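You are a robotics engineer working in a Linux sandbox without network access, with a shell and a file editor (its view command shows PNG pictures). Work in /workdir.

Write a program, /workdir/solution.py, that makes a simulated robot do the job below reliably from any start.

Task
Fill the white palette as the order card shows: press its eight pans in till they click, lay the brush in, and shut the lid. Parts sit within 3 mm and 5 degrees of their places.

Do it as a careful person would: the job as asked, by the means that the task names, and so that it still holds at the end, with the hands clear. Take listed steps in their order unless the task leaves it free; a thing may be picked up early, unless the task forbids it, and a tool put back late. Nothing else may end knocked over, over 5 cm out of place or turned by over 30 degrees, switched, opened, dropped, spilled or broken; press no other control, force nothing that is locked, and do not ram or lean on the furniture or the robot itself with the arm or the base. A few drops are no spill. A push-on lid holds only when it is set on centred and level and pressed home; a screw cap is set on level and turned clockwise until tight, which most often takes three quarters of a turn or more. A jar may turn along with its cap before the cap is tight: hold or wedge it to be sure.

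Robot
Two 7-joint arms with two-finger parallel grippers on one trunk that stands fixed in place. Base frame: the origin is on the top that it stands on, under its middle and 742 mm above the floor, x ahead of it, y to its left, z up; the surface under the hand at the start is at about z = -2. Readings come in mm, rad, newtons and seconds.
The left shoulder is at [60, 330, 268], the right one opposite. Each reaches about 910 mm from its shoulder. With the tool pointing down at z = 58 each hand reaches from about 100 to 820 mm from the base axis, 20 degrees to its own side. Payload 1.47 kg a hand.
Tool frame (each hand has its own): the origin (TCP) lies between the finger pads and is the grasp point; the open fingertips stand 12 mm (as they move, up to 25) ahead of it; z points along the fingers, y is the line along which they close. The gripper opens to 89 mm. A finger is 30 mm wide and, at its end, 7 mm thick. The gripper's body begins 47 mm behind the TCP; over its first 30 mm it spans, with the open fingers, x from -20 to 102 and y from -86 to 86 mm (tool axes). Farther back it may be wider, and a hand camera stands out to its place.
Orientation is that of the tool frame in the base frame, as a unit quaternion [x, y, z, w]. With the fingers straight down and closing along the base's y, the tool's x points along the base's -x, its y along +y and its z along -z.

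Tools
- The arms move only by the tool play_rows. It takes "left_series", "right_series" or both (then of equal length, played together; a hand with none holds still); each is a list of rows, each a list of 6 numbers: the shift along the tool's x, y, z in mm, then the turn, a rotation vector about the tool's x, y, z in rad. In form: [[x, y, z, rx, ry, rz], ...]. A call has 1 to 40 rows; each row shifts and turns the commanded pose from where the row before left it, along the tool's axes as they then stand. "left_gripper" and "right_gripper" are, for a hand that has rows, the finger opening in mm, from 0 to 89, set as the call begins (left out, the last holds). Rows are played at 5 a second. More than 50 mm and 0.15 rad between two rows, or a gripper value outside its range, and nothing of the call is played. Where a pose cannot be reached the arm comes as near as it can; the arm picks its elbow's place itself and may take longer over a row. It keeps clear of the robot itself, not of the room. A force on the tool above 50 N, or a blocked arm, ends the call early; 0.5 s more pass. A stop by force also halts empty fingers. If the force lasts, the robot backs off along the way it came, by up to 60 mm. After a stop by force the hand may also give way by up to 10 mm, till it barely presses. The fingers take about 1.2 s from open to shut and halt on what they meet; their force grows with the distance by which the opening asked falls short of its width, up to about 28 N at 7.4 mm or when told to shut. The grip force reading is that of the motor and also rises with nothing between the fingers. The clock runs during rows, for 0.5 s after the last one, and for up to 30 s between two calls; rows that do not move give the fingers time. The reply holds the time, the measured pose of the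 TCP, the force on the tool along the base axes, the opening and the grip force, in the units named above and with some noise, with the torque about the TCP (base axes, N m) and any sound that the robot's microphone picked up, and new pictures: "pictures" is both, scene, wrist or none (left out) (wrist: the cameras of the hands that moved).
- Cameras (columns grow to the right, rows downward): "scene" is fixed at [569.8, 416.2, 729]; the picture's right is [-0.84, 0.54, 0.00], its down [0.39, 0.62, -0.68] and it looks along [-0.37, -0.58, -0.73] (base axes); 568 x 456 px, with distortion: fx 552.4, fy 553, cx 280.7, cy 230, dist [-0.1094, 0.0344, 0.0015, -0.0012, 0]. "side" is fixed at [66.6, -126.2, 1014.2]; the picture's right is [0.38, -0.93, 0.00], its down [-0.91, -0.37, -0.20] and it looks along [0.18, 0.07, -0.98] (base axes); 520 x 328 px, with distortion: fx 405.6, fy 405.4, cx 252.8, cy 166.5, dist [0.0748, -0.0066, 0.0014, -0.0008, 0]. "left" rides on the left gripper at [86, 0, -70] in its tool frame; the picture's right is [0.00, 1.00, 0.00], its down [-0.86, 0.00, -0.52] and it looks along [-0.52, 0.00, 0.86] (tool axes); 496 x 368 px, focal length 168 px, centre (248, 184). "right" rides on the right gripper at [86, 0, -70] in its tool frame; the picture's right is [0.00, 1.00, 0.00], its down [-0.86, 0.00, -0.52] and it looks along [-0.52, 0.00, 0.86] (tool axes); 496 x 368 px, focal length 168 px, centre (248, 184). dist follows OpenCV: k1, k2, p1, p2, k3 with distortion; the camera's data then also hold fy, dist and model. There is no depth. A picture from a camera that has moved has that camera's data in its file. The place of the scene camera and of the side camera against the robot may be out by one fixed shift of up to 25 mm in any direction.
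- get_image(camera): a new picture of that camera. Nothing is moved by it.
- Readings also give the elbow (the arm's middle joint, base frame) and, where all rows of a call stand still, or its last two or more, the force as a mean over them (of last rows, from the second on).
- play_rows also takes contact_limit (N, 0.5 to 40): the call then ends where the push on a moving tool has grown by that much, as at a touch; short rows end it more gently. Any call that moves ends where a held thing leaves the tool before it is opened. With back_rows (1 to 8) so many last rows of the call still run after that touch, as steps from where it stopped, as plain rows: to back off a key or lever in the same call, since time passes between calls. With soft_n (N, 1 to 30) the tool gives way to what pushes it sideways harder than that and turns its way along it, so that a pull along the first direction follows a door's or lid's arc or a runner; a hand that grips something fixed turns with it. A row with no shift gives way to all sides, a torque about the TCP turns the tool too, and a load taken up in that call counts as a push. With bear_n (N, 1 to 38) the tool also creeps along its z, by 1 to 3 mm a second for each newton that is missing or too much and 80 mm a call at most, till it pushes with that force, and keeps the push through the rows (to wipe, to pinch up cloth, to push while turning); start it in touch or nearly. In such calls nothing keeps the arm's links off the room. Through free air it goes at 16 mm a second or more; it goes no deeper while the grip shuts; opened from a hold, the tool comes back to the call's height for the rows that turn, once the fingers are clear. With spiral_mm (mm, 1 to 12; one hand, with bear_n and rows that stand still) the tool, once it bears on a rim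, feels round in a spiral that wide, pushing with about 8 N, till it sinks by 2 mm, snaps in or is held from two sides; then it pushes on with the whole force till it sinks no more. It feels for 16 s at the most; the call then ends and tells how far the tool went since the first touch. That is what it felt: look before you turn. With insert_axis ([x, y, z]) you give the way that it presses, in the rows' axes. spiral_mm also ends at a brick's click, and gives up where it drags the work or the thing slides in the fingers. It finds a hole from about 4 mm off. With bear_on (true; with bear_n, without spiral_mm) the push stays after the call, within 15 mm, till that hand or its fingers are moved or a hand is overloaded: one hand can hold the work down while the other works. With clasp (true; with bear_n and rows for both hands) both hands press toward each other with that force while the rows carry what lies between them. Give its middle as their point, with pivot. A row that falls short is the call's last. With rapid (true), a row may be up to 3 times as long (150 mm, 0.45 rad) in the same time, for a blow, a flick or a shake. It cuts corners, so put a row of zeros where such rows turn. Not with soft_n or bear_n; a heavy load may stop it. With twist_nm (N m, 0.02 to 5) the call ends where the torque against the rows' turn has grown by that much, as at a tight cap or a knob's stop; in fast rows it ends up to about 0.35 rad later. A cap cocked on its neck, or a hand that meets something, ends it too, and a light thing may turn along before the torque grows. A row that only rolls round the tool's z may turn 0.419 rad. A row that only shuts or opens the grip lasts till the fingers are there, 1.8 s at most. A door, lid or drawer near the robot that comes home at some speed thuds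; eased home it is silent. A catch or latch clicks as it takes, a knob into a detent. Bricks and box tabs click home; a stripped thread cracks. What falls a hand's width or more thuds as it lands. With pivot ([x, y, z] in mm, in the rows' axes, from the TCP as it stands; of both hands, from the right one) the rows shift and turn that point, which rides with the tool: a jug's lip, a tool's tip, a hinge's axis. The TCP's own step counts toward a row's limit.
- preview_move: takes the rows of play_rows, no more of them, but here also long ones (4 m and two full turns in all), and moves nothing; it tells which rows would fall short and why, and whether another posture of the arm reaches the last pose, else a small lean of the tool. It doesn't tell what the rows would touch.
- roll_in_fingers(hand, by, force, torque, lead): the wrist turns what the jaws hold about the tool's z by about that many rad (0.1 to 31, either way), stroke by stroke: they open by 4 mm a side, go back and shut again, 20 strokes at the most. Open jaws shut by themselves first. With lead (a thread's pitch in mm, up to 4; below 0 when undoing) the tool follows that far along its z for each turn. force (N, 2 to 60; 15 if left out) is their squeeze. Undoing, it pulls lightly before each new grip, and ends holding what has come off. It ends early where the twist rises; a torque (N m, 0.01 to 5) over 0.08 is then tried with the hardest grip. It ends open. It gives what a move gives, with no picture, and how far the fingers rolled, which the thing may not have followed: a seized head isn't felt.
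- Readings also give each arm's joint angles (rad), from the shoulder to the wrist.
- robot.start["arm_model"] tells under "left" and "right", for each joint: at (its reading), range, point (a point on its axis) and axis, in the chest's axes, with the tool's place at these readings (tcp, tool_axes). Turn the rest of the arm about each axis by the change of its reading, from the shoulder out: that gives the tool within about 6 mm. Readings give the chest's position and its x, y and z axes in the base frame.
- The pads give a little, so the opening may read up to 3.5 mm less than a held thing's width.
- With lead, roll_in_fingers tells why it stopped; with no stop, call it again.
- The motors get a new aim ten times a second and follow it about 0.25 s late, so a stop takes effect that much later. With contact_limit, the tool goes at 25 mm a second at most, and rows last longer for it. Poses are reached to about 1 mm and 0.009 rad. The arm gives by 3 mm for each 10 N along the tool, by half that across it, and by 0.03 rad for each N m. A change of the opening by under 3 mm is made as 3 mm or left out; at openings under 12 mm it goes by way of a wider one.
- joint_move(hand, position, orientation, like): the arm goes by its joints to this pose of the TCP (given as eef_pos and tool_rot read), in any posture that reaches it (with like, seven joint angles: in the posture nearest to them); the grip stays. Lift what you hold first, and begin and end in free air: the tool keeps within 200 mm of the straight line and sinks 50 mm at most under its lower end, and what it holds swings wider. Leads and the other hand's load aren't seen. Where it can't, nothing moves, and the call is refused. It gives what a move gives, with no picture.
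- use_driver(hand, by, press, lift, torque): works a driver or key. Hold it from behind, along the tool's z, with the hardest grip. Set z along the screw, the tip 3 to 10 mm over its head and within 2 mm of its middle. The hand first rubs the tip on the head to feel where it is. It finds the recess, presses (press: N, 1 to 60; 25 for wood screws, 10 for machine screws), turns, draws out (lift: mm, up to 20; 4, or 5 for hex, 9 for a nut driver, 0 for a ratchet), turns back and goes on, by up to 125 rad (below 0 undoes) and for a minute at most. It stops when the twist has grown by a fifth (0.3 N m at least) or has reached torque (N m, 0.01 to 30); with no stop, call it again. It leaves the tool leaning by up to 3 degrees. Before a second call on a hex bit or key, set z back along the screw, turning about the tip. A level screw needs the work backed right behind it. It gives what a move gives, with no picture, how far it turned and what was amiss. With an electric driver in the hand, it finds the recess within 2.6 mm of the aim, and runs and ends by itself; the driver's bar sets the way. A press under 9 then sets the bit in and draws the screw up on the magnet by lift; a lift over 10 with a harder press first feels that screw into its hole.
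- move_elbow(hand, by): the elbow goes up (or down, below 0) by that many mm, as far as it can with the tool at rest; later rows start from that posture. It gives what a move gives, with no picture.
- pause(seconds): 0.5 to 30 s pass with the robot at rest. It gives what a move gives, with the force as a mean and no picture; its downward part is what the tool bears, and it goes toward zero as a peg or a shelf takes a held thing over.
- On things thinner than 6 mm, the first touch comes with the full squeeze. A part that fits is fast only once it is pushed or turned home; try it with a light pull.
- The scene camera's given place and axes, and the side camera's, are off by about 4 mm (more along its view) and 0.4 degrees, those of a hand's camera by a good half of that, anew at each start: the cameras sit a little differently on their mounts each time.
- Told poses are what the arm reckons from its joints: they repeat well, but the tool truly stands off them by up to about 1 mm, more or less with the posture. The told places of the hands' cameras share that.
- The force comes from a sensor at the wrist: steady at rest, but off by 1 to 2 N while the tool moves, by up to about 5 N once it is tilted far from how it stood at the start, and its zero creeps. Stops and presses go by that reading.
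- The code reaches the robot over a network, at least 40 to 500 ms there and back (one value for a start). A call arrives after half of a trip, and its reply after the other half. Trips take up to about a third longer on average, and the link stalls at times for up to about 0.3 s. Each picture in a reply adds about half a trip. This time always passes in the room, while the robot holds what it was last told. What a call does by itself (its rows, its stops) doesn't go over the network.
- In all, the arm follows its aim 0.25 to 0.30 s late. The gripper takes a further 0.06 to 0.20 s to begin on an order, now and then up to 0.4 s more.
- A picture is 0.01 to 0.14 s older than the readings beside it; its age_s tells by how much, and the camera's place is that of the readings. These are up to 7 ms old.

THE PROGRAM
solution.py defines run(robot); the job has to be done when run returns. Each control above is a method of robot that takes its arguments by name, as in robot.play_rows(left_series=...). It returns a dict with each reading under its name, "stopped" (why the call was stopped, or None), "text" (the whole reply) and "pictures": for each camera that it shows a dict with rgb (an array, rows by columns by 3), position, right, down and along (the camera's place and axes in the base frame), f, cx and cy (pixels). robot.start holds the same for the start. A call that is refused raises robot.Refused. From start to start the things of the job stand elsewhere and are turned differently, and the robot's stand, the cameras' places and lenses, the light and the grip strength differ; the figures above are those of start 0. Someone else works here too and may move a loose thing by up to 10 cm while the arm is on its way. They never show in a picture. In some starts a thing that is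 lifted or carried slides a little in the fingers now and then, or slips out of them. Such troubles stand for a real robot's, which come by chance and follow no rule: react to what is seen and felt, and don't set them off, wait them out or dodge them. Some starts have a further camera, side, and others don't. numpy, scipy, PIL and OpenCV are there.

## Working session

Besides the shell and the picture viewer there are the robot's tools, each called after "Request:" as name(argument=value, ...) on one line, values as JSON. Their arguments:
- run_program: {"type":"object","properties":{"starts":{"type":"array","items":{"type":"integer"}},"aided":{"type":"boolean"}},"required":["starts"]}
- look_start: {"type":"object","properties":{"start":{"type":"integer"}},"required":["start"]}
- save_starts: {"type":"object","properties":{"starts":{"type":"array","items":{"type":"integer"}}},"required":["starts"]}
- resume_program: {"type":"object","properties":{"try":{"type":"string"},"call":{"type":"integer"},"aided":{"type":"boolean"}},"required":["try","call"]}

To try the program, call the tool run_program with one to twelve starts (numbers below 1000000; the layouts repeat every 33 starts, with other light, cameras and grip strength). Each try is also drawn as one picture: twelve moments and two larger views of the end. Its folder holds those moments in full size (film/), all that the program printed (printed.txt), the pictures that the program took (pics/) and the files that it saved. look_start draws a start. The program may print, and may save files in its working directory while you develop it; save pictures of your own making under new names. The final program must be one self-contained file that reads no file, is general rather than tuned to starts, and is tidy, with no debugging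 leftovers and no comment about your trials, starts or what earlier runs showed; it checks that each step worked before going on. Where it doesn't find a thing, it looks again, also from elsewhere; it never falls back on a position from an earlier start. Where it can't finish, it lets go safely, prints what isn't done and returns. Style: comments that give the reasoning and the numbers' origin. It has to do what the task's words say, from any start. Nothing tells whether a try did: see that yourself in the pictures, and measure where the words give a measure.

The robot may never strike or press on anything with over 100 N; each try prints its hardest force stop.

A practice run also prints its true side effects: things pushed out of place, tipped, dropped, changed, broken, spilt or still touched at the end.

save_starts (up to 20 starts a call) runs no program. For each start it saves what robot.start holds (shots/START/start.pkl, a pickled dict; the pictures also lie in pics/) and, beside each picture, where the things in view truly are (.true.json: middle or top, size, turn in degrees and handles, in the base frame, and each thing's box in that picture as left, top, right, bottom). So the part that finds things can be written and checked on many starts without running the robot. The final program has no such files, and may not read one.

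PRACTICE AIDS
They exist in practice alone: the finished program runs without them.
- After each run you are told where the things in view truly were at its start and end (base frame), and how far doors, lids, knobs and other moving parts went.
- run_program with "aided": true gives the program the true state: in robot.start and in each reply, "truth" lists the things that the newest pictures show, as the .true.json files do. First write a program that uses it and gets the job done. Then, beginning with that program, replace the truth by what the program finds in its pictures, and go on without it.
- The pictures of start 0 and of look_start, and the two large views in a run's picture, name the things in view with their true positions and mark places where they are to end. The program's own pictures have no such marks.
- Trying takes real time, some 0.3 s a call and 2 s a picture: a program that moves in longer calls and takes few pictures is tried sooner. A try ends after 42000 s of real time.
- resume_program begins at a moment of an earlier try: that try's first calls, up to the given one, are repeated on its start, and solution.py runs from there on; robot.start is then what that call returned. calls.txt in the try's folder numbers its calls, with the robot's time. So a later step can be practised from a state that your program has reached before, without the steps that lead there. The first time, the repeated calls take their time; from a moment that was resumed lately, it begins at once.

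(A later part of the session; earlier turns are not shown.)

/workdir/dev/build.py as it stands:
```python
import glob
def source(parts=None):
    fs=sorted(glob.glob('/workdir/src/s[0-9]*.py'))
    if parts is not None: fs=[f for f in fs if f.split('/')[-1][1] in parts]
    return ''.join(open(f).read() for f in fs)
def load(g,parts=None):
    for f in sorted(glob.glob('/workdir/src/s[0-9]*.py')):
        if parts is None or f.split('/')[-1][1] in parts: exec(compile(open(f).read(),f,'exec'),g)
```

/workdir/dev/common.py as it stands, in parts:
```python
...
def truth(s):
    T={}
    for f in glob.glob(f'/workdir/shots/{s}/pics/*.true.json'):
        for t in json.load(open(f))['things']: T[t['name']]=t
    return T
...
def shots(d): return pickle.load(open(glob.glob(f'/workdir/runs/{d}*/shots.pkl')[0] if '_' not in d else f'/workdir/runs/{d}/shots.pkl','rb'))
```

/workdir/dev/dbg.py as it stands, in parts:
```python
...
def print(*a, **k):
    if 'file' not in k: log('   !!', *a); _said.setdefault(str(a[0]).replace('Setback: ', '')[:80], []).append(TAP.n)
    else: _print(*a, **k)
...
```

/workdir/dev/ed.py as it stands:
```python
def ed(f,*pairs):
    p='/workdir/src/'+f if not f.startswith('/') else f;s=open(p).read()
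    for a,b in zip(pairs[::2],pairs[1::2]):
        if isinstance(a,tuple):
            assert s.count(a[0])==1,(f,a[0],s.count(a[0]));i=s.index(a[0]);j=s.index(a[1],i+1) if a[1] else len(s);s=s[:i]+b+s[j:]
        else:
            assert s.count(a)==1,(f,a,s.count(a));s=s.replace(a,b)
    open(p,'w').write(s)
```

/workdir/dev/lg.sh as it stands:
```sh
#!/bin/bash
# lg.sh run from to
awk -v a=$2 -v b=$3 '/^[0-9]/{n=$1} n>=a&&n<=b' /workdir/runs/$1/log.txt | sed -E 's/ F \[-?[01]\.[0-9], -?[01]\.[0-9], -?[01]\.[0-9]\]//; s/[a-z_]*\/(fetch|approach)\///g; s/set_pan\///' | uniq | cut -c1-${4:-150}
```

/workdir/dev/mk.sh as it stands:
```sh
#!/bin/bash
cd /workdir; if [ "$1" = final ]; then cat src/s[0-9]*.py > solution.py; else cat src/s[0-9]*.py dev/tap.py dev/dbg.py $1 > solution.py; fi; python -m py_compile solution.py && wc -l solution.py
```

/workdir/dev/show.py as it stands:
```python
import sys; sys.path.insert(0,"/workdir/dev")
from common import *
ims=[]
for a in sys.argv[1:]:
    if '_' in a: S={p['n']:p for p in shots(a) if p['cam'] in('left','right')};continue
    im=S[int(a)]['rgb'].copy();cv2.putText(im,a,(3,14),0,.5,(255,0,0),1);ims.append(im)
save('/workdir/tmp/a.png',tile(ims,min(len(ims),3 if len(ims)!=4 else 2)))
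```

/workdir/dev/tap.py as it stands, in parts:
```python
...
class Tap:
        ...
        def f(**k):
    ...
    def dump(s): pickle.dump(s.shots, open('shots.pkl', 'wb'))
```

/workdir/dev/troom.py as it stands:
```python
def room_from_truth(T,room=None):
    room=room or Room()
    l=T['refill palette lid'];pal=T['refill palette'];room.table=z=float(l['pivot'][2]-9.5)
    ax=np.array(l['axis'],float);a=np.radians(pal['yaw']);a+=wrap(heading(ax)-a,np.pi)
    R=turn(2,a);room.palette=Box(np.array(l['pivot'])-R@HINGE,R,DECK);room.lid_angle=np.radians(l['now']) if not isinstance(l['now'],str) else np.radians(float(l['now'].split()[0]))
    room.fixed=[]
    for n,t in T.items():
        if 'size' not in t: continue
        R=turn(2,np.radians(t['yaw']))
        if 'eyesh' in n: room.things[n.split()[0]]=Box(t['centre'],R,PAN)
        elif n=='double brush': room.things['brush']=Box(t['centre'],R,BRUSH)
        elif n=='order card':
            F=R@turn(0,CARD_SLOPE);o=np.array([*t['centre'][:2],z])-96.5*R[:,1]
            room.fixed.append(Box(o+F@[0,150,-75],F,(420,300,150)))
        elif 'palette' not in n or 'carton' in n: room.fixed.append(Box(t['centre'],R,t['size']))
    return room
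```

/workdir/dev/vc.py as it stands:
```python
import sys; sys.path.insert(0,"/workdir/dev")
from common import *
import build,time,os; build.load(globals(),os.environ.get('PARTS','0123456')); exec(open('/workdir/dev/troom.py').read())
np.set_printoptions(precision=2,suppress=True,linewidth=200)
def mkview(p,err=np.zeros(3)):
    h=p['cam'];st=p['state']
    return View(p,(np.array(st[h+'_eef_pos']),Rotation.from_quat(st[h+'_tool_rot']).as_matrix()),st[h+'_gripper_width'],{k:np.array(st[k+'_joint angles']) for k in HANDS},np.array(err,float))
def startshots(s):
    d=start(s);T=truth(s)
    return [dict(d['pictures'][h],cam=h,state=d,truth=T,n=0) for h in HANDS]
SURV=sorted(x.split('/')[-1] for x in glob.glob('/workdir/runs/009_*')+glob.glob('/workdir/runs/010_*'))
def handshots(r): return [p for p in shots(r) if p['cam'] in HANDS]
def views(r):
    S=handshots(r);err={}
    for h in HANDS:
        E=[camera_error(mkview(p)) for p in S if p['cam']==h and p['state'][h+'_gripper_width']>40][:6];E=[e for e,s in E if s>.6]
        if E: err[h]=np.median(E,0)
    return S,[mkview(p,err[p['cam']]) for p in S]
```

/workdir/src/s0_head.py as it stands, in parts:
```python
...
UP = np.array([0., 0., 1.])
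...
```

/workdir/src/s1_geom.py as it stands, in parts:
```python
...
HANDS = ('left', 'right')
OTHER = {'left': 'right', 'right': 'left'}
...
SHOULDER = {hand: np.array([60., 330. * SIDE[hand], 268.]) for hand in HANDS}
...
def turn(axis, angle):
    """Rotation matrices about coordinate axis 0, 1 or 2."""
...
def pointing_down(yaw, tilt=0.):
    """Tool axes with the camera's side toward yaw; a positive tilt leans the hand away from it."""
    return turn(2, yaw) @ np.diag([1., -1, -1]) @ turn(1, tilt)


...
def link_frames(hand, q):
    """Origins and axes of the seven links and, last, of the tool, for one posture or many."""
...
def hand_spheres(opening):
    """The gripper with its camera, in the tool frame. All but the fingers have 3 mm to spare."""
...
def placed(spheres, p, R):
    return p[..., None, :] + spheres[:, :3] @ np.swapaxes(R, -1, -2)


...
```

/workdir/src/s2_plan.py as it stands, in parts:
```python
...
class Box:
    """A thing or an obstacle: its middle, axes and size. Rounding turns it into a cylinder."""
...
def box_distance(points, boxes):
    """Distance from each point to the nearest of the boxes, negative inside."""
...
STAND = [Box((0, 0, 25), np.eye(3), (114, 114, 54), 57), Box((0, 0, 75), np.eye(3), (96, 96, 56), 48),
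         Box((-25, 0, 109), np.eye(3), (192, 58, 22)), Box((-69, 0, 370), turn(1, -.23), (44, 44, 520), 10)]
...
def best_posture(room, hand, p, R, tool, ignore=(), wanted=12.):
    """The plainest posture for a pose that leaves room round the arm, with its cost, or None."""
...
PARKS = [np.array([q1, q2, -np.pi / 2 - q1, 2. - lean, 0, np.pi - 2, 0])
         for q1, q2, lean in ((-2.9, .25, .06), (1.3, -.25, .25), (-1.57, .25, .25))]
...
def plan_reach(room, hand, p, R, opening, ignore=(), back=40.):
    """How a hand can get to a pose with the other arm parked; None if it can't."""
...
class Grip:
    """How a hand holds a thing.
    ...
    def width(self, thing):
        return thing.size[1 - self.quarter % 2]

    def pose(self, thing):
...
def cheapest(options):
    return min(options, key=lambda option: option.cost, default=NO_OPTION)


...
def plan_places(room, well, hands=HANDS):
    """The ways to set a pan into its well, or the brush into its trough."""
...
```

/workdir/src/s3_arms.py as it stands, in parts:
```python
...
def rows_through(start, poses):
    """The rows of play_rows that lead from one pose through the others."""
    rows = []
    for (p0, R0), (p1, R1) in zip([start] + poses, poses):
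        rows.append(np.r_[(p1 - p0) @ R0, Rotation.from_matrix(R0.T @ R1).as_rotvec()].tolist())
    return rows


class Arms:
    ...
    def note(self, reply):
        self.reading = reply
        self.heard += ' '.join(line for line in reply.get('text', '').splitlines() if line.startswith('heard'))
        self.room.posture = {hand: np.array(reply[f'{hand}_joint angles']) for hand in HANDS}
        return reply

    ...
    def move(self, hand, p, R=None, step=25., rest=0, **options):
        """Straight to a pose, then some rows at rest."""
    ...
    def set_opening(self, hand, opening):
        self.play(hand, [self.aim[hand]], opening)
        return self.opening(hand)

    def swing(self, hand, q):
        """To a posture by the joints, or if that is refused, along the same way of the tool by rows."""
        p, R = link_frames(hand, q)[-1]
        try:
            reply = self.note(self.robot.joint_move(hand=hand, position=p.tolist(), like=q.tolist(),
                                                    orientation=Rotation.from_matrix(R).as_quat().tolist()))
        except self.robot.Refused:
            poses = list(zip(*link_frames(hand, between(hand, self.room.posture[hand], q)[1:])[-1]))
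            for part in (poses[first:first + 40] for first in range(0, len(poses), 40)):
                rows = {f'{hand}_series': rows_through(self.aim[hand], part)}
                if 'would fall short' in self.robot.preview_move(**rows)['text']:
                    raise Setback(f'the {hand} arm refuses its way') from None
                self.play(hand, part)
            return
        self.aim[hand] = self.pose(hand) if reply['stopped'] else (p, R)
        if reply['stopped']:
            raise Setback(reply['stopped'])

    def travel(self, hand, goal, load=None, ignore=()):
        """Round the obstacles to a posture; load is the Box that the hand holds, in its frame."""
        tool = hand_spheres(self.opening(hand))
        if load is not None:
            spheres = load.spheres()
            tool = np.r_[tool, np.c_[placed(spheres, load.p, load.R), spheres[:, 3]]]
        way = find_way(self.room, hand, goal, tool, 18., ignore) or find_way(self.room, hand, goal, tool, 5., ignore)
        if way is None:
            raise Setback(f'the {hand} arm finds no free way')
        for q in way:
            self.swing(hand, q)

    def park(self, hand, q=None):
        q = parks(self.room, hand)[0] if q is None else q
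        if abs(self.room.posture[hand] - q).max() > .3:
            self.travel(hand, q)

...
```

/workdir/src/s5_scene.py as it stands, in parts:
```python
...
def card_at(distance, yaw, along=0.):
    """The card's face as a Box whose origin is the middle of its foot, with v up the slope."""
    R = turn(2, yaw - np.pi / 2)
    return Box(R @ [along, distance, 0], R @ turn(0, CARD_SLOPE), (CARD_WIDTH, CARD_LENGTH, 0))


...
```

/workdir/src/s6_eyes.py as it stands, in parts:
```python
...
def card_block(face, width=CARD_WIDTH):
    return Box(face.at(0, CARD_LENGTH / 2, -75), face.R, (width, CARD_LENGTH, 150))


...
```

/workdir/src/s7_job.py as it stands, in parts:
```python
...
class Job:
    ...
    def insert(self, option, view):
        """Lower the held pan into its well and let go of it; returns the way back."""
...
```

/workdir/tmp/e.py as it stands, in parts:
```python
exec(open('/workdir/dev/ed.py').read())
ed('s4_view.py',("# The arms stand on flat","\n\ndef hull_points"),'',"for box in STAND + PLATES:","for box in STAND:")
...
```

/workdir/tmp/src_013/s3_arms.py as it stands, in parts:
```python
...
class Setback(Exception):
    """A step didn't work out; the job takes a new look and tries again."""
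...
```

```bash
cd /workdir && cat > dev/wells.py <<'EOF'
import sys; sys.path.insert(0,"/workdir/dev")
from common import *
import build,time; build.load(globals(),'012'); exec(open('/workdir/dev/troom.py').read())
np.set_printoptions(precision=2,suppress=True,linewidth=200)
for s in map(int,sys.argv[1:]):
    T=truth(s)
    if s+33<40: T={**truth(s+33),**T}
    room=room_from_truth(T);room.posture={h:PARKS[0] for h in HANDS};room.things={}
    for w in [*range(8),None]:
        o=cheapest(plan_places(room,w))
        if o.cost>.8:
            seat=room.seat(w,5.5);alt=[]
            for hand,quarter,tilt in itertools.product(HANDS,range(4) if w is not None else (0,2),(0,.25,-.25,.45,-.45,.6,-.6)):
                g=Grip(quarter,tilt,0,True);r=plan_reach(room,hand,*g.pose(seat),g.width(seat)+7,('deck',))
                if r: alt.append((round(float(r.cost),1),hand[0],quarter,tilt,'q3 %.1f q5 %.1f'%(r.posture[2],r.posture[4])))
            print(s,w,seat.p[:2].round(),'now %.1f'%o.cost,o.reach and (o.reach.hand[0],o.grip.tilt,'q5 %.1f'%o.reach.posture[4]),sorted(alt)[:5],flush=True)
EOF
seq 0 32 | OMP_NUM_THREADS=1 OPENBLAS_NUM_THREADS=1 xargs -P 2 -n 4 python dev/wells.py | sort -n | cut -c1-260
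```

```text
5 0 [ 112. -214.] now 2.5 ('r', 0, 'q5 2.3') [(0.0, 'r', 0, -0.6, 'q3 -0.0 q5 0.3'), (0.1, 'r', 2, 0.6, 'q3 -0.2 q5 0.3'), (0.3, 'r', 3, 0.45, 'q3 0.4 q5 0.1'), (0.8, 'l', 0, -0.6, 'q3 0.1 q5 0.6'), (0.8, 'l', 2, 0.6, 'q3 0.1 q5 0.6')]
7 6 [ 135. -219.] now 1.3 ('l', -0.25, 'q5 -0.2') [(0.0, 'r', 0, 0.45, 'q3 0.1 q5 -0.2'), (0.0, 'r', 2, -0.6, 'q3 0.1 q5 -0.3'), (0.0, 'r', 2, -0.45, 'q3 0.1 q5 -0.2'), (0.1, 'l', 2, -0.45, 'q3 -0.4 q5 -0.1'), (0.1, 'r', 0, 0.6, 'q3 0.3 q5 -0.2')]
7 7 [ 145. -241.] now 2.5 ('r', 0, 'q5 2.3') [(0.0, 'r', 2, -0.6, 'q3 0.1 q5 -0.3'), (0.1, 'r', 0, 0.6, 'q3 0.2 q5 -0.2'), (0.8, 'r', 3, 0.45, 'q3 -0.4 q5 -0.1'), (1.1, 'r', 2, -0.45, 'q3 -0.8 q5 -0.8'), (1.8, 'r', 3, 0.6, 'q3 -0.9 q5 -0.2')]
18 0 [82. 89.] now inf None [(0.3, 'r', 0, -0.6, 'q3 0.1 q5 0.9'), (0.3, 'r', 2, 0.6, 'q3 0.1 q5 0.9'), (0.6, 'r', 3, 0.45, 'q3 0.5 q5 -0.1'), (0.7, 'l', 0, -0.45, 'q3 -0.1 q5 0.4'), (0.7, 'l', 2, 0.45, 'q3 -0.1 q5 0.4')]
```

```bash
cd /workdir && dev/lg.sh 015_start53 95 111 210; dev/lg.sh 015_start53 345 382 210; python - <<'EOF'
import sys; sys.path.insert(0,"/workdir/dev")
from common import *
for n,t in truth(20).items(): print(n,t.get('centre'),t.get('size'),t.get('yaw'))
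EOF
```

```text
95 183.2 approach/park/travel/swing r [251.8, -454.8, 120.4] w 0.0 [-0.6  -0.76  0.02  2.99  0.02  0.91  2.6 ]
96 187.2 approach/park/travel/swing r [63.4, -819.6, 239.0] w 0.0 [-2.85  0.21  1.26  1.94  0.05  1.14 -0.04]
97 191.9 approach/travel/swing l [142.2, 868.8, 224.6] w 0.0 [-1.38  0.25 -0.04  1.74  0.01  1.15 -0.55]
98 194.3 approach/travel/swing l [108.7, 826.5, 70.7] w 0.0 [-0.11  0.73 -1.27  2.43 -0.96  0.02 -1.03]
99 196.7 approach/travel/swing l [257.1, 467.9, 151.9] w 0.0 [ 1.18  1.2  -2.54  3.13 -1.87 -1.11 -1.54]
100 198.8 approach/travel/swing l [306.8, 508.1, 62.3] w 0.0 [ 0.83  0.88 -1.62  3.13 -0.9  -1.05 -2.05]
101 200.4 approach/set_opening l [306.7, 508.1, 62.4] w 33.9
102 lies_as_planned get_image l
103 201.8 pick/descend l [306.7, 508.1, 62.4] w 33.9
104 204.4 pick/descend/touch l [321.2, 519.6, 35.7] w 33.9
105 206.7 pick/descend/touch l [321.0, 519.7, 27.9] w 33.9 TOUCH
106 207.7 pick l [321.2, 519.7, 30.0] w 33.9
107 209.8 pick/set_opening l [321.2, 519.8, 29.9] w 19.9
108 211.4 pick l [306.5, 508.1, 62.5] w 19.9
   # aside c0.08 l q1 t-0.62 s0 ASIDE open30 [348. 146.  30.] 0.3s
109 225.2 travel/swing l [307.0, 507.4, 172.8] w 19.9 [ 0.92  1.24 -2.22  2.92 -1.63 -1.29 -1.52]
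110 226.4 travel/swing l [307.2, 508.2, 243.0] w 19.9 [ 0.85  1.26 -2.4   2.74 -1.84 -1.43 -1.39]
   REFUSED travel/swing joint_move left it found no way there; nothing moved [186. 717.  42.] [-0.14  0.26 -1.2   2.71 -0.91 -0.11 -0.77]
111 travel/swing preview_move l
345 684.8 press_pan/press l [235.5, 52.2, 38.6] F [-0.6, 1.5, 7.1] w 0.0 stops so far: 3, the hardest at 243 N
346 686.2 press_pan/press l [235.6, 52.1, 38.4] F [-2.6, 5.3, 17.7] w 0.0 stops so far: 3, the hardest at 243 N
347 687.5 press_pan/press l [235.7, 52.1, 38.2] F [-3.2, 6.7, 24.6] w 0.0 stops so far: 3, the hardest at 243 N
348 688.9 press_pan/press l [235.4, 52.6, 37.4] F [-4.3, 8.0, 30.6] w 0.0 heard: snap stops so far: 3, the hardest at 243 N
349 690.3 press_pan/press l [235.1, 52.7, 40.5] w 0.0 stops so far: 3, the hardest at 243 N
   # pressed to 13.7 heard: snap
350 691.7 set_pan l [231.5, 51.4, 74.7] w 0.0 stops so far: 3, the hardest at 243 N
   # plan black c4.23 l q0 t-0.62 s0 ASIDE open48 lid 100 0.9s
351 696.0 approach/travel/swing l [304.3, 358.2, 93.5] w 0.0 stops so far: 3, the hardest at 243 N [-0.11 -0.59 -0.    2.99 -0.    0.74 -0.03]
352 699.5 approach/travel/swing l [-47.9, 401.5, 61.8] w 0.0 stops so far: 3, the hardest at 243 N [-2.41 -0.27 -0.22  2.89 -0.02  1.14  0.09]
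353 701.3 approach/set_opening l [-47.8, 401.8, 61.8] w 47.6 stops so far: 3, the hardest at 243 N
354 lies_as_planned get_image l
355 702.8 pick/descend l [-47.8, 401.8, 61.8] w 47.6 stops so far: 3, the hardest at 243 N
356 705.0 pick/descend/touch l [-37.8, 397.5, 45.5] w 47.6 left hand out of reach, approached as far as the arm can: row 7 (row 7: the arm would meet the robot's body; short by 4.0 mm and 0.0 rad) stops so far:
   !! Setback: the left arm falls short
357 706.6 recover/back_off l [-57.8, 407.4, 77.8] w 47.6 stops so far: 3, the hardest at 243 N
   # plan black c5.73 l q0 t-0.62 s0 ASIDE open48 lid 100 1.4s
358 709.1 approach/travel/swing l [-47.9, 402.7, 61.3] w 47.6 stops so far: 3, the hardest at 243 N [-2.39 -0.27 -0.24  2.88 -0.02  1.14  0.1 ]
359 lies_as_planned get_image l
360 710.5 pick/descend l [-48.3, 402.8, 61.5] w 47.6 stops so far: 3, the hardest at 243 N
361 712.6 pick/descend/touch l [-37.3, 397.0, 45.2] w 47.6 left hand out of reach, approached as far as the arm can: row 7 (row 7: the arm would meet the robot's body; short by 4.0 mm and 0.0 rad) stops so far:
   !! Setback: the left arm falls short
362 714.2 recover/back_off l [-58.0, 407.7, 78.6] w 47.6 stops so far: 3, the hardest at 243 N
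   # plan black c6.74 l q2 t0.65 s0 ASIDE open48 lid 100 1.5s
363 720.0 approach/travel/swing l [-63.4, 409.6, 80.9] w 47.6 stops so far: 3, the hardest at 243 N [-1.64 -0.44 -1.04  2.78 -0.28  1.29 -2.79]
364 721.2 approach/travel/swing l [-49.1, 402.9, 60.8] w 47.6 stops so far: 3, the hardest at 243 N [-1.63 -0.42 -1.08  2.85 -0.3   1.2  -2.79]
365 lies_as_planned get_image l
366 722.9 pick/descend l [-46.6, 404.7, 61.1] w 47.6 stops so far: 3, the hardest at 243 N
367 724.9 pick/descend/touch l [-36.7, 400.3, 46.8] w 47.6 left hand out of reach, approached as far as the arm can: row 6 (row 6: the arm would meet the robot's body; short by 3.0 mm and 0.0 rad) stops so far:
   !! Setback: the left arm falls short
368 726.4 recover/back_off l [-58.6, 410.6, 78.6] w 47.6 stops so far: 3, the hardest at 243 N
   # plan black c6.94 l q3 t-0.62 s0 ASIDE open34 lid 100 1.4s
369 729.2 approach/set_opening l [-58.3, 410.5, 78.4] w 33.6 stops so far: 3, the hardest at 243 N
370 733.2 approach/travel/swing l [-3.0, 430.3, 82.7] w 33.6 stops so far: 3, the hardest at 243 N [-1.14 -0.61 -0.54  2.99 -0.52  1.35 -0.08]
   REFUSED approach/travel/swing joint_move left it found no way there; nothing moved [ -9. 417.  62.] [-1.19 -0.57 -0.56  3.05 -0.58  1.27 -0.09]
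371 approach/travel/swing preview_move l left hand would fall short: row 3, 4 (row 3: the arm would meet the robot's body; short by 4.0 mm and 0.0 rad; no clear posture reaches the last pose from here)
   !! Setback: the left arm refuses its way
   # plan black c7.47 l q1 t0.80 s0 ASIDE open34 lid 100 1.4s
372 739.4 approach/travel/swing l [-4.9, 425.7, 56.6] w 33.6 stops so far: 3, the hardest at 243 N [-2.38 -0.3   0.89  2.94 -0.11  1.13  2.76]
373 lies_as_planned get_image l
374 741.0 pick/descend l [-5.9, 424.6, 56.8] w 33.6 stops so far: 3, the hardest at 243 N
375 742.0 pick/descend/touch l [-5.3, 424.0, 56.9] w 33.6 left hand out of reach, approached as far as the arm can: row 1 (row 1: the arm would meet the robot's body; short by 3.0 mm and 0.0 rad) stops so far: 
   !! Setback: the left arm falls short
   # plan black c9.21 l q1 t0.80 s0 ASIDE open34 lid 100 1.4s
   REFUSED approach/travel/swing joint_move left it found no way there; nothing moved [ -4. 424.  57.] [-2.32 -0.32  0.87  2.95 -0.11  1.13  2.74]
376 approach/travel/swing preview_move l
377 745.0 approach/travel/swing l [-5.3, 423.9, 56.9] w 33.6 stops so far: 3, the hardest at 243 N [-2.34 -0.32  0.89  2.96 -0.1   1.12  2.73]
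378 lies_as_planned get_image l
379 746.4 pick/descend l [-6.8, 424.7, 56.7] w 33.6 stops so far: 3, the hardest at 243 N
380 747.4 pick/descend/touch l [-6.4, 423.8, 56.5] w 33.6 left hand out of reach, approached as far as the arm can: row 1 (row 1: the arm would meet the robot's body; short by 4.0 mm and 0.0 rad) stops so far: 
   !! Setback: the left arm falls short
   # plan black c9.72 l q3 t-0.62 s0 ASIDE open34 lid 100 1.0s
   REFUSED approach/travel/swing joint_move left it found no way there; nothing moved [-11. 416.  62.] [-1.17 -0.59 -0.6   3.05 -0.6   1.28 -0.07]
381 approach/travel/swing preview_move l left hand would fall short: row 26 (row 26: the arm would meet the robot's body; short by 4.0 mm and 0.14 rad; no clear posture reaches the last pose from here)
   !! Setback: the left arm refuses its way
382 753.0 withdraw/park/travel/swing l [63.4, 819.8, 238.7] w 33.6 stops so far: 3, the hardest at 243 N [-2.84  0.21  1.26  1.94  0.04  1.14 -0.03]
   !! Not done: the black pan, the brush, the lid
refill palette [205.0, 140.0, 5.0] [206.0, 92.0, 12.0] 95.0
double brush [256.0, -227.0, 5.0] [128.0, 12.0, 12.0] -143.0
white eyeshadow pan [60.0, 67.0, 4.0] [20.0, 34.0, 10.0] -95.0
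pink eyeshadow pan [177.0, 455.0, 4.0] [20.0, 34.0, 10.0] 140.0
gold eyeshadow pan [214.0, 367.0, 4.0] [20.0, 34.0, 10.0] -39.0
orange eyeshadow pan [387.0, 260.0, 4.0] [20.0, 34.0, 10.0] 146.0
teal eyeshadow pan [329.0, 525.0, 4.0] [20.0, 34.0, 10.0] -55.0
brown eyeshadow pan [346.0, 32.0, 4.0] [20.0, 34.0, 10.0] 111.0
purple eyeshadow pan [101.0, 122.0, 4.0] [20.0, 34.0, 10.0] -174.0
black eyeshadow pan [-21.0, 391.0, 4.0] [20.0, 34.0, 10.0] -27.0
order card [574.0, 165.0, 132.0] [420.0, 193.0, 265.0] -87.0
carton of brushes [548.0, -192.0, 44.0] [190.0, 150.0, 90.0] -72.0
green eyeshadow pan [268.0, -4.0, 4.0] [20.0, 34.0, 10.0] -81.0
brush stand [257.0, -116.0, 7.0] [70.0, 36.0, 15.0] 7.0
refill palette lid [125.0, 132.0, 42.0] None None
```

```bash
cd /workdir && python - <<'EOF'
import sys; sys.path.insert(0,"/workdir/dev")
from common import *
S=shots('015_start53');T=S[-1]['truth']
for n,t in T.items():
    if n not in truth(20): print(n,t.get('centre'),t.get('size'),t.get('yaw'))
import collections
c=collections.Counter()
for s in range(33):
    T=truth(s)
    if s+33<40: T={**truth(s+33),**T}
    print(s,len(T),[n for n in ['carton of brushes','carton of palettes','blue eyeshadow pan','green eyeshadow pan','brush stand']+[x+' eyeshadow pan' for x in 'white pink gold orange teal brown purple black'.split()] if n not in T],end='; ')
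    c.update(list(T))
print(c)
EOF
python dev/show.py 015_start53 102 354 365 373
```

```text
carton of empty palettes [546.0, 734.0, 54.0] [240.0, 200.0, 110.0] -78.0
blue eyeshadow pan [151.0, 385.0, 4.0] [20.0, 34.0, 10.0] -84.0
blotter cup [94.0, 1194.0, 44.0] [34.0, 34.0, 90.0] -63.0
carton of blotters [396.0, 1069.0, 49.0] [200.0, 160.0, 100.0] -92.0
0 17 ['carton of palettes']; 1 16 ['carton of brushes', 'carton of palettes']; 2 17 ['carton of palettes']; 3 15 ['carton of brushes', 'carton of palettes', 'brush stand']; 4 16 ['carton of brushes', 'carton of palettes']; 5 15 ['carton of brushes', 'carton of palettes', 'green eyeshadow pan']; 6 17 ['carton of palettes']; 7 16 ['carton of palettes']; 8 16 ['carton of brushes', 'carton of palettes']; 9 16 ['carton of palettes', 'brush stand']; 10 16 ['carton of brushes', 'carton of palettes']; 11 16 ['carton of palettes', 'brush stand']; 12 16 ['carton of palettes']; 13 16 ['carton of brushes', 'carton of palettes']; 14 14 ['carton of brushes', 'carton of palettes', 'green eyeshadow pan']; 15 16 ['carton of brushes', 'carton of palettes']; 16 16 ['carton of brushes', 'carton of palettes']; 17 16 ['carton of palettes', 'brush stand']; 18 16 ['carton of brushes', 'carton of palettes']; 19 15 ['carton of palettes', 'blue eyeshadow pan']; 20 15 ['carton of palettes', 'blue eyeshadow pan']; 21 16 ['carton of palettes', 'brush stand']; 22 16 ['carton of brushes', 'carton of palettes']; 23 16 ['carton of palettes', 'brush stand']; 24 16 ['carton of palettes', 'blue eyeshadow pan']; 25 16 ['carton of brushes', 'carton of palettes']; 26 16 ['carton of brushes', 'carton of palettes']; 27 15 ['carton of palettes', 'blue eyeshadow pan']; 28 15 ['carton of brushes', 'carton of palettes', 'brush stand']; 29 16 ['carton of palettes',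 'brush stand']; 30 16 ['carton of palettes']; 31 15 ['carton of brushes', 'carton of palettes', 'green eyeshadow pan']; 32 16 ['carton of brushes', 'carton of palettes']; Counter({'refill palette': 33, 'double brush': 33, 'white eyeshadow pan': 33, 'pink eyeshadow pan': 33, 'gold eyeshadow pan': 33, 'orange eyeshadow pan': 33, 'teal eyeshadow pan': 33, 'brown eyeshadow pan': 33, 'purple eyeshadow pan': 33, 'black eyeshadow pan': 33, 'order card': 33, 'refill palette lid': 33, 'green eyeshadow pan': 30, 'blue eyeshadow pan': 29, 'carton of empty palettes': 26, 'brush stand': 25, 'carton of brushes': 16})
```

View /workdir/tmp/a.png

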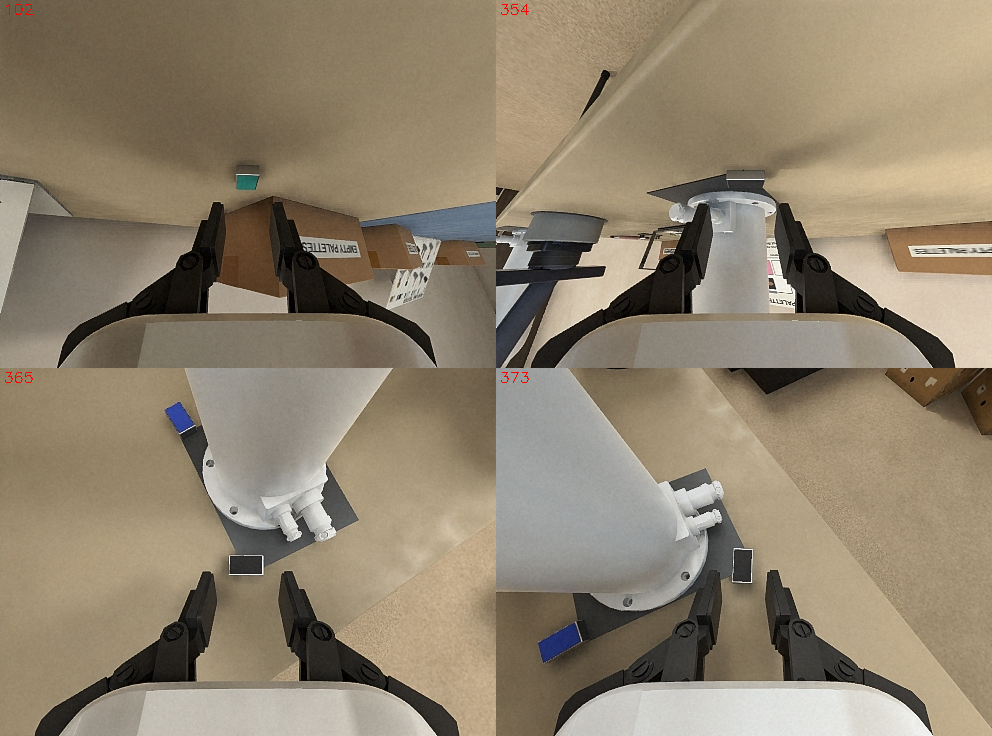

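```bash
cd /workdir && cat dev/x_guard.py; cat runs/014_start35/printed.txt | cut -c1-400 | head -30; cat dev/t_survey.py
```

```text
def _run(robot):
    job=Job(robot);arms=job.arms;room=job.room;out=[]
    for hand in HANDS:
        if arms.pose(hand)[0][2] < 315: arms.move(hand, np.r_[arms.aim[hand][0][:2], 320], step=45)
    room.fixed = [card_block(card_at(400, 0), 900), Box((300, 0, 50), np.eye(3), (900, 1800, 130))]
    for hand in HANDS:
        s=SIDE[hand];arms.park(OTHER[hand]);arms.set_opening(hand,26)
        for y in (150,90,0,-90,-130,-170,-210,-250):
            R=pointing_down(0.);p=np.array([200,y*s,250.])
            arms.travel(hand,plain_posture(hand,p,R))
            for x in range(-20,181,20):
                P=[(np.array([x,y*s,z]),R) for z in range(250,19,-10)]
                t=robot.preview_move(**{hand+'_series':rows_through(arms.aim[hand],P)})['text']
                out.append((hand,x,y*s,t,dict(room.posture)))
    pickle.dump(out,open('guard.pkl','wb'))

time 62.1 cpu 1
exec(open('/workdir/dev/vc.py').read())
LOW,HIGH=(-70,-800),(560,720);ims=[]
for r in (sys.argv[1:] or SURV[2:]):
    t0=time.time();S,V=views(r);TR=room_from_truth(S[-1]['truth']);T=S[-1]['truth'];room=Room()
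    SV=[(p,v) for p,v in zip(S,V) if p['n']>0 and v.p[0]>50];V=[v for p,v in SV];K={}
    for p,v in SV:
        if p['cam'] not in K and abs(v.R[0,2])<.3: K[p['cam']]=table_colour(v,room)
    for p,v in SV: label(v,table_colour(v,room,K[p['cam']]))
    t1=time.time();sc,pal=find_palette(TopView(V,room.table+8,LOW,HIGH,3.),set());pal=fit_palette(V,room,pal)
    if pal is None: print(r,'no palette',sc);continue
    room.palette=pal;room.table=pal.p[2];room.lid_angle=find_lid_angle(V,room);t2=time.time()
    cs,face=find_card([v for v in V if v.R[0,2]>.3],room.table);t3=time.time();c=T['order card'];cR=turn(2,np.radians(c['yaw']))
    print(r,'pal %.2f'%sc,pal.p-TR.palette.p,'%.1f'%np.degrees(wrap(pal.yaw-TR.palette.yaw)),'lid %.0f'%np.degrees(room.lid_angle),'card %.2f'%cs,(face.p-(c['centre']-96.5*cR[:,1]))[:2].round(0),'%.0f'%(np.degrees(heading(face.R[:,0]))-c['yaw']),''.join(x[:2] for x in read_card(V,face)))
    room.fixed=[Box(face.at(0,150,-75),face.R,(420,300,150))];room.fixed+=find_cartons(V,room.table,(250,-900),(720,900))
    top=TopView(V,room.table+9,LOW,HIGH,1.5,[room.deck(),*lid_frame(room),*room.fixed]);o=[]
    for n in ['brush','stand',*PAN_COLOURS]:
        s,b=find_thing(top,n);t=TR.things.get(n) or (Box(T['brush stand']['centre'],turn(2,np.radians(T['brush stand']['yaw'])),PAN) if 'brush stand' in T else b)
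        o.append('%s %.2f %.0f/%.0f'%(n[:3],s,np.linalg.norm((b.p-t.p)[:2]),abs(np.degrees(wrap(b.yaw-t.yaw,np.pi)))));room.things[n]=b
        if n in('brush','stand') and s>.4: top.hide(b)
    print('    ',' '.join(o))
    im=sum(top.share(**{n:1})[...,None]*np.minimum(np.array(c[:3])*[174,151,118],255) for n,c in COLOURS.items()).astype(np.uint8)
    for B,col in((room.fixed[1:],(255,0,0)),(TR.fixed,(0,0,255))):
        for b in B: cv2.polylines(im,[((np.array([b.at(*(b.size*c))[:2] for c in CORNERS[[0,2,6,4]]])-LOW)/1.5).astype(np.int32)],True,col,2)
    ims.append(cv2.resize(im,None,fx=.6,fy=.6,interpolation=cv2.INTER_AREA))
save('/workdir/tmp/a.png',tile(ims,8))
```

```bash
cd /workdir && python - <<'EOF'
exec(open('/workdir/dev/ed.py').read())
ed('s3_arms.py',('    def swing(self, hand, q):','    def travel('),'''    def swing(self, hand, q):
        """To a posture by the joints; False if the robot refuses."""
        p, R = link_frames(hand, q)[-1]
        try:
            reply = self.note(self.robot.joint_move(hand=hand, position=p.tolist(), like=q.tolist(),
                                                    orientation=Rotation.from_matrix(R).as_quat().tolist()))
        except self.robot.Refused:
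            return False
        self.aim[hand] = self.pose(hand) if reply['stopped'] else (p, R)
        if reply['stopped']:
            raise Setback(reply['stopped'])
        return True

''','''            self.swing(hand, q)
''','''            if not self.swing(hand, q):
                raise Setback(f'the {hand} arm refuses its way')
''')
EOF
cat > dev/x_base.py <<'EOF'

def _run(robot):
    job=Job(robot);arms=job.arms;room=job.room;out=[];hand='left';rng=np.random.default_rng(1)
    for h in HANDS:
        if arms.pose(h)[0][2] < 315: arms.move(h, np.r_[arms.aim[h][0][:2], 320], step=45)
    room.fixed = [card_block(card_at(400, 0), 900), Box((300, 0, 50), np.eye(3), (900, 1800, 130))]
    arms.park(OTHER[hand]);c=SHOULDER[hand]*[1,1,0]
    for spin in np.radians([0,90,180,-90,45,-135]):
      for az in np.radians([60,110,143,175]):
        e=turn(2,az)[:,0]
        R=pointing_down(az+np.pi,.6)@turn(2,spin);f=best_posture(room,hand,c+210*e+170*UP,R,hand_spheres(89))
        if f is None: continue
        try: arms.travel(hand,f[0])
        except Setback: continue
        for op in (34,80):
            arms.set_opening(hand,op)
            for tilt,z in ((.55,30),(.7,30),(.9,30),(.7,60),(.9,100)):
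                R=pointing_down(az+np.pi,tilt)@turn(2,spin)
                P=[(c+r*e+z*UP,R) for r in range(190,70,-3)]
                t=robot.preview_move(**{hand+'_series':rows_through(arms.aim[hand],P)})['text']
                out.append((spin,az,op,tilt,z,P,t,dict(room.posture)))
    pickle.dump(out,open('guard.pkl','wb'))
EOF
dev/mk.sh dev/x_base.py
```

```text
2023 solution.py
```

Request:
run_program(starts=[53], aided=true)

```text
start 53: the program ran to its end; ended at 217 s after 320 calls; force stops 0; side effects: none; picture: runs/016_start53/film.png
truly, at the start (base frame, mm): refill palette middle [205.0, 140.0, 5.0], turned 95.0 degrees; double brush middle [256.0, -227.0, 5.0], turned -143.0 degrees; white eyeshadow pan middle [60.0, 67.0, 4.0], turned -95.0 degrees; pink eyeshadow pan middle [177.0, 455.0, 4.0], turned 140.0 degrees; gold eyeshadow pan middle [214.0, 367.0, 4.0], turned -39.0 degrees; orange eyeshadow pan middle [387.0, 260.0, 4.0], turned 146.0 degrees; teal eyeshadow pan middle [329.0, 525.0, 4.0], turned -55.0 degrees; brown eyeshadow pan middle [346.0, 32.0, 4.0], turned 111.0 degrees; purple eyeshadow pan middle [101.0, 122.0, 4.0], turned -174.0 degrees; black eyeshadow pan middle [-21.0, 391.0, 4.0], turned -27.0 degrees; order card middle [574.0, 165.0, 132.0], turned -87.0 degrees; carton of brushes middle [548.0, -192.0, 44.0], turned -72.0 degrees; green eyeshadow pan middle [268.0, -4.0, 4.0], turned -81.0 degrees; carton of empty palettes middle [449.0, 713.0, 54.0], turned -87.0 degrees; brush stand middle [257.0, -116.0, 6.0], turned 7.0 degrees; blue eyeshadow pan middle [151.0, 385.0, 4.0], turned -84.0 degrees
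truly, at the end (base frame, mm): refill palette middle [205.0, 140.0, 5.0], turned 95.0 degrees; double brush middle [256.0, -227.0, 5.0], turned -143.0 degrees; white eyeshadow pan middle [60.0, 67.0, 4.0], turned -95.0 degrees; pink eyeshadow pan middle [177.0, 455.0, 4.0], turned 140.0 degrees; gold eyeshadow pan middle [214.0, 367.0, 4.0], turned -39.0 degrees; orange eyeshadow pan middle [387.0, 260.0, 4.0], turned 146.0 degrees; teal eyeshadow pan middle [329.0, 525.0, 4.0], turned -55.0 degrees; brown eyeshadow pan middle [346.0, 32.0, 4.0], turned 111.0 degrees; purple eyeshadow pan middle [101.0, 122.0, 4.0], turned -174.0 degrees; black eyeshadow pan middle [-21.0, 391.0, 4.0], turned -27.0 degrees; blue eyeshadow pan middle [151.0, 385.0, 4.0], turned -84.0 degrees; refill palette lid middle [125.0, 132.0, 42.0], turned to 125.8 degrees (shut 0.0, open 135.0)
truly, parts that move: refill palette lid turns from 0 (shut) to 135 (open) degrees: 125.8 at the start, 125.8 to 125.8 on the way, 125.8 at the end

time 215.9 cpu 2
```

```bash
cd /workdir && cat > tmp/g.py <<'EOF'
exec(open('/workdir/dev/vc.py').read())
import re
D=pickle.load(open('/workdir/runs/016_start53/guard.pkl','rb'));c=SHOULDER['left']*[1,1,0]
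col=[Box((60,330,150),np.eye(3),(98,98,300),49)]
last=None
for spin,az,op,tilt,z,P,t,q in D:
    m=re.search(r"would fall short: row ([\d, to]+) \(row (\d+): ([^;]*);",t)
    key=(spin,az,op)
    if key!=last: print('\n%4.0f %4.0f %d:'%(np.degrees(spin),np.degrees(az),op),end=' ');last=key
    if not m: print('none',end=' | ');continue
    k=int(m[2])-1;p,R=P[k];tool=hand_spheres(op);C=placed(tool,p,R)
    g=[(box_distance(C,[b])-tool[:,3]) for b in (col[0],STAND[4],STAND[6])]
    print('r%d %s'%(190-3*k,' '.join('%d(%d)'%(x.min(),x.argmin()) for x in g)) if 'body' in m[3] else 'r%d %s'%(190-3*k,m[3][:18]),end=' | ')
print();print(D[0][6][:600])
EOF
python tmp/g.py
```

```text
   0   60 34: r115 1(36) 28(19) 75(36) | r97 1(36) 9(3) 64(3) | r94 20(19) 8(19) 60(3) | r100 4(36) 32(2) 67(3) | r94 20(19) 60(16) 61(3) | 
   0   60 80: r115 1(36) 40(3) 75(36) | r97 1(36) 25(19) 64(3) | r88 17(36) 19(19) 55(3) | r91 -4(36) 40(17) 58(3) | r79 8(36) 65(16) 48(3) | 
   0  110 34: r106 -7(36) 19(19) 34(3) | r88 -7(36) 1(19) 15(3) | r94 20(19) 8(19) 19(3) | r97 1(36) 30(17) 23(3) | r94 20(19) 60(0) 22(3) | 
   0  110 80: r106 -7(36) 32(19) 30(3) | r88 -7(36) 18(19) 13(3) | r91 20(36) 22(19) 15(3) | r91 -4(36) 40(17) 15(3) | r79 8(36) 65(16) 13(2) | 
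   0  143 34: r112 -1(36) 25(19) 5(3) | r100 4(36) 12(19) -3(7) | r106 31(3) 18(3) -4(3) | r112 16(36) 39(19) 0(3) | r109 34(3) 66(16) 3(2) | 
   0  143 80: r112 -1(36) 37(19) 18(3) | r97 1(36) 25(3) 6(3) | r100 29(36) 29(19) 8(3) | r100 4(36) 46(18) 8(3) | r91 20(36) 70(0) 10(1) | 
   0  175 34: r118 4(36) 31(3) 12(19) | r106 10(36) 18(3) 0(19) | r112 37(19) 23(19) 2(19) | r115 19(36) 41(3) 6(19) | r112 37(19) 68(0) 8(18) | 
   0  175 80: r118 4(36) 43(3) 20(19) | r100 4(36) 27(19) 2(3) | r100 29(36) 29(19) 2(3) | r100 4(36) 46(18) 2(3) | r91 20(36) 70(0) 4(1) | 
  90   60 34: r106 22(27) 10(17) 71(19) | r106 24(17) 11(17) 70(19) | r106 24(18) 15(18) 70(19) | r106 24(17) 37(17) 70(19) | r100 18(17) 58(1) 67(19) | 
  90   60 80: r121 22(27) 24(17) 71(19) | r118 24(17) 29(17) 70(19) | r112 22(17) 36(17) 69(19) | r118 24(17) 58(17) 70(19) | r106 16(17) 68(1) 75(19) | 
  90  110 34: r103 19(27) 7(17) 27(19) | r100 18(17) 7(17) 23(19) | r103 21(17) 14(17) 26(19) | r103 21(18) 36(17) 26(19) | r91 9(17) 53(1) 22(19) | 
  90  110 80: r118 19(27) 22(17) 27(19) | r115 21(17) 28(17) 26(19) | r109 19(17) 35(17) 25(19) | r115 21(17) 57(17) 26(19) | r97 7(17) 60(1) 41(19) | 
  90  143 34: r118 34(27) 22(18) 5(19) | r115 33(18) 19(18) 3(19) | r118 36(17) 25(17) 5(19) | r118 36(18) 42(18) 5(19) | r97 15(17) 56(1) 7(3) | 
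  90  143 80: r133 34(27) 31(18) 5(19) | r130 36(17) 35(17) 5(19) | r124 34(17) 41(17) 4(19) | r130 36(17) 61(17) 5(19) | r103 13(17) 65(1) 32(3) | 
  90  175 34: r124 40(27) 28(17) 9(27) | r124 42(17) 28(17) 9(16) | r124 42(17) 30(17) 9(16) | r124 42(17) 45(17) 9(16) | r100 18(17) 58(1) 11(0) | 
  90  175 80: r142 43(27) 38(17) 13(20) | r136 42(18) 39(18) 9(16) | r130 40(17) 44(17) 8(16) | r136 42(18) 64(18) 9(16) | r109 19(17) 70(2) 37(16) | 
 180   60 34: r88 17(0) 2(0) 57(16) | r88 15(0) 1(0) 56(16) | r94 20(0) 8(0) 60(16) | r97 24(0) 30(2) 64(16) | r94 20(0) 60(3) 61(16) | 
 180   60 80: r85 23(34) 15(0) 52(16) | r85 27(16) 15(16) 52(16) | r88 30(0) 19(0) 55(16) | r88 30(0) 38(2) 55(16) | r76 20(0) 64(3) 46(16) | 
 180  110 34: r88 17(0) 2(0) 18(16) | r88 15(0) 1(0) 15(16) | r94 20(0) 8(0) 19(16) | r97 24(0) 30(2) 23(16) | r94 20(0) 60(3) 22(16) | 
 180  110 80: r88 26(34) 17(0) 13(16) | r85 27(0) 15(0) 10(16) | r91 33(0) 22(0) 15(16) | r91 33(0) 40(2) 15(16) | r79 23(0) 65(3) 13(17) | 
 180  143 34: r100 28(0) 13(0) -2(20) | r100 27(0) 12(0) -3(20) | r106 31(16) 18(16) -4(16) | r112 38(0) 39(0) 0(16) | r106 31(16) 65(3) 1(17) | 
 180  143 80: r97 35(34) 24(0) 6(16) | r97 38(16) 25(16) 6(16) | r100 40(0) 29(0) 8(16) | r100 40(0) 46(17) 8(16) | r91 33(0) 70(3) 10(18) | 
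 180  175 34: r106 34(0) 19(0) 3(0) | r106 32(16) 18(16) 0(0) | r112 37(0) 23(0) 2(0) | r115 41(0) 41(0) 6(0) | r112 37(0) 68(3) 8(1) | 
 180  175 80: r97 35(34) 24(0) 0(16) | r97 38(0) 25(0) 0(16) | r100 40(0) 29(0) 2(16) | r100 40(0) 46(1) 2(16) | r91 33(0) 70(3) 4(18) | 
 -90   60 34: r106 22(11) 10(2) 71(0) | r106 24(1) 11(1) 70(0) | r106 24(1) 15(1) 70(0) | r106 24(1) 37(1) 70(0) | r100 18(2) 58(17) 67(0) | 
 -90   60 80: r121 22(11) 24(1) 71(0) | r118 24(1) 29(1) 70(0) | r112 22(1) 36(1) 69(0) | r118 24(1) 58(1) 70(0) | r106 16(1) 68(17) 75(0) | 
 -90  110 34: r103 19(11) 7(1) 27(0) | r100 18(2) 7(2) 23(0) | r103 21(1) 14(1) 26(0) | r103 21(1) 36(1) 26(0) | r91 9(1) 53(17) 22(0) | 
 -90  110 80: r118 19(11) 22(2) 27(0) | r115 21(1) 28(1) 26(0) | r109 19(2) 35(2) 25(0) | r115 21(1) 57(1) 26(0) | r97 7(2) 60(17) 41(0) | 
 -90  143 34: r118 34(11) 22(1) 5(0) | r115 33(1) 19(1) 3(0) | r118 36(1) 25(1) 5(0) | r118 36(1) 42(1) 5(0) | r97 15(1) 56(18) 7(16) | 
 -90  143 80: r133 34(11) 31(1) 5(0) | r130 36(2) 35(2) 5(0) | r124 34(2) 41(2) 4(0) | r130 36(2) 61(1) 5(0) | r103 13(2) 65(17) 32(16) | 
 -90  175 34: r127 43(11) 31(1) 12(11) | r124 42(1) 28(1) 9(3) | r124 42(2) 30(2) 9(3) | r124 42(1) 45(1) 9(3) | r100 18(1) 58(17) 11(19) | 
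 -90  175 80: r142 43(11) 38(1) 13(7) | r136 42(1) 39(1) 9(3) | r130 40(1) 44(1) 8(3) | r136 42(1) 64(1) 9(3) | r109 19(2) 70(17) 37(0) | 
  45   60 34: r100 16(19) 4(19) 62(36) | r103 19(19) 9(19) 77(19) | r106 22(19) 16(18) 79(19) | r106 22(19) 35(17) 79(19) | r100 16(19) 57(0) 75(3) | 
  45   60 80: r118 28(19) 24(19) 77(36) | r112 24(19) 27(19) 86(36) | r109 25(19) 32(17) 90(19) | r112 24(19) 52(16) 90(19) | r103 19(19) 67(0) 91(3) | 
  45  110 34: r91 7(19) 0(18) 23(36) | r94 10(19) 4(18) 29(19) | r97 13(19) 9(17) 31(19) | r97 13(19) 30(3) 30(19) | r91 7(19) 52(0) 26(3) | 
  45  110 80: r103 14(19) 17(18) 28(36) | r100 13(19) 21(17) 36(36) | r94 11(19) 23(16) 42(19) | r100 13(19) 47(16) 43(19) | r94 11(19) 60(0) 40(3) | 
  45  143 34: r109 25(19) 12(19) 13(19) | r112 28(19) 16(19) 14(19) | r115 31(19) 22(19) 16(19) | r115 31(19) 40(18) 16(19) | r100 16(19) 57(0) 0(3) | 
  45  143 80: r115 25(19) 22(19) 24(19) | r112 24(19) 27(19) 23(19) | r109 25(19) 32(17) 24(19) | r112 24(19) 52(16) 23(19) | r94 11(19) 60(0) 17(2) | 
  45  175 34: r118 34(19) 20(19) 2(19) | r121 37(19) 24(19) 5(19) | r124 40(19) 30(19) 8(19) | r124 40(19) 46(19) 8(19) | r109 25(19) 62(0) 5(16) | 
  45  175 80: r130 40(19) 32(19) 4(19) | r127 39(19) 35(19) 3(19) | r121 37(19) 39(18) 1(19) | r127 39(19) 60(18) 3(19) | r100 16(19) 64(0) 23(16) | 
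-135   60 34: r103 19(0) 6(0) 77(0) | r103 19(0) 9(0) 77(0) | r106 22(0) 16(1) 79(0) | r106 22(0) 35(2) 79(0) | r100 16(0) 57(19) 75(16) | 
-135   60 80: r118 28(0) 24(0) 93(0) | r112 24(0) 27(0) 90(0) | r109 25(0) 32(2) 90(0) | r112 24(0) 52(3) 90(0) | r103 19(0) 67(19) 91(16) | 
-135  110 34: r91 7(0) 0(1) 28(0) | r94 10(0) 4(1) 29(0) | r97 13(0) 9(2) 31(0) | r97 13(0) 30(16) 30(0) | r91 7(0) 52(19) 26(16) | 
-135  110 80: r103 14(0) 17(1) 43(0) | r100 13(0) 21(2) 43(0) | r94 11(0) 23(3) 42(0) | r100 13(0) 47(3) 43(0) | r94 11(0) 60(19) 40(16) | 
-135  143 34: r109 25(0) 12(0) 13(0) | r112 28(0) 16(0) 14(0) | r115 31(0) 22(0) 16(0) | r115 31(0) 40(1) 16(0) | r100 16(0) 57(19) 0(16) | 
-135  143 80: r115 25(0) 22(0) 24(0) | r112 24(0) 27(0) 23(0) | r109 25(0) 32(2) 24(0) | r112 24(0) 52(3) 23(0) | r94 11(0) 60(19) 17(17) | 
-135  175 34: r118 34(0) 20(0) 2(0) | r121 37(0) 24(0) 5(0) | r124 40(0) 30(0) 8(0) | r124 40(0) 46(0) 8(0) | r109 25(0) 62(19) 5(3) | 
-135  175 80: r130 40(0) 32(0) 4(0) | r127 39(0) 35(0) 3(0) | r121 37(0) 39(1) 1(0) | r127 39(0) 60(1) 3(0) | r100 16(0) 64(19) 23(3) | 
left hand would fall short: row 26, 27, 28, 29, 30, 31, 32, 33, 34, 35, 36, 37, 38, 39, 40 (row 26: the arm would meet the robot's body; short by 5.0 mm and 0.0 rad; no clear posture reaches the last pose from here)
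```

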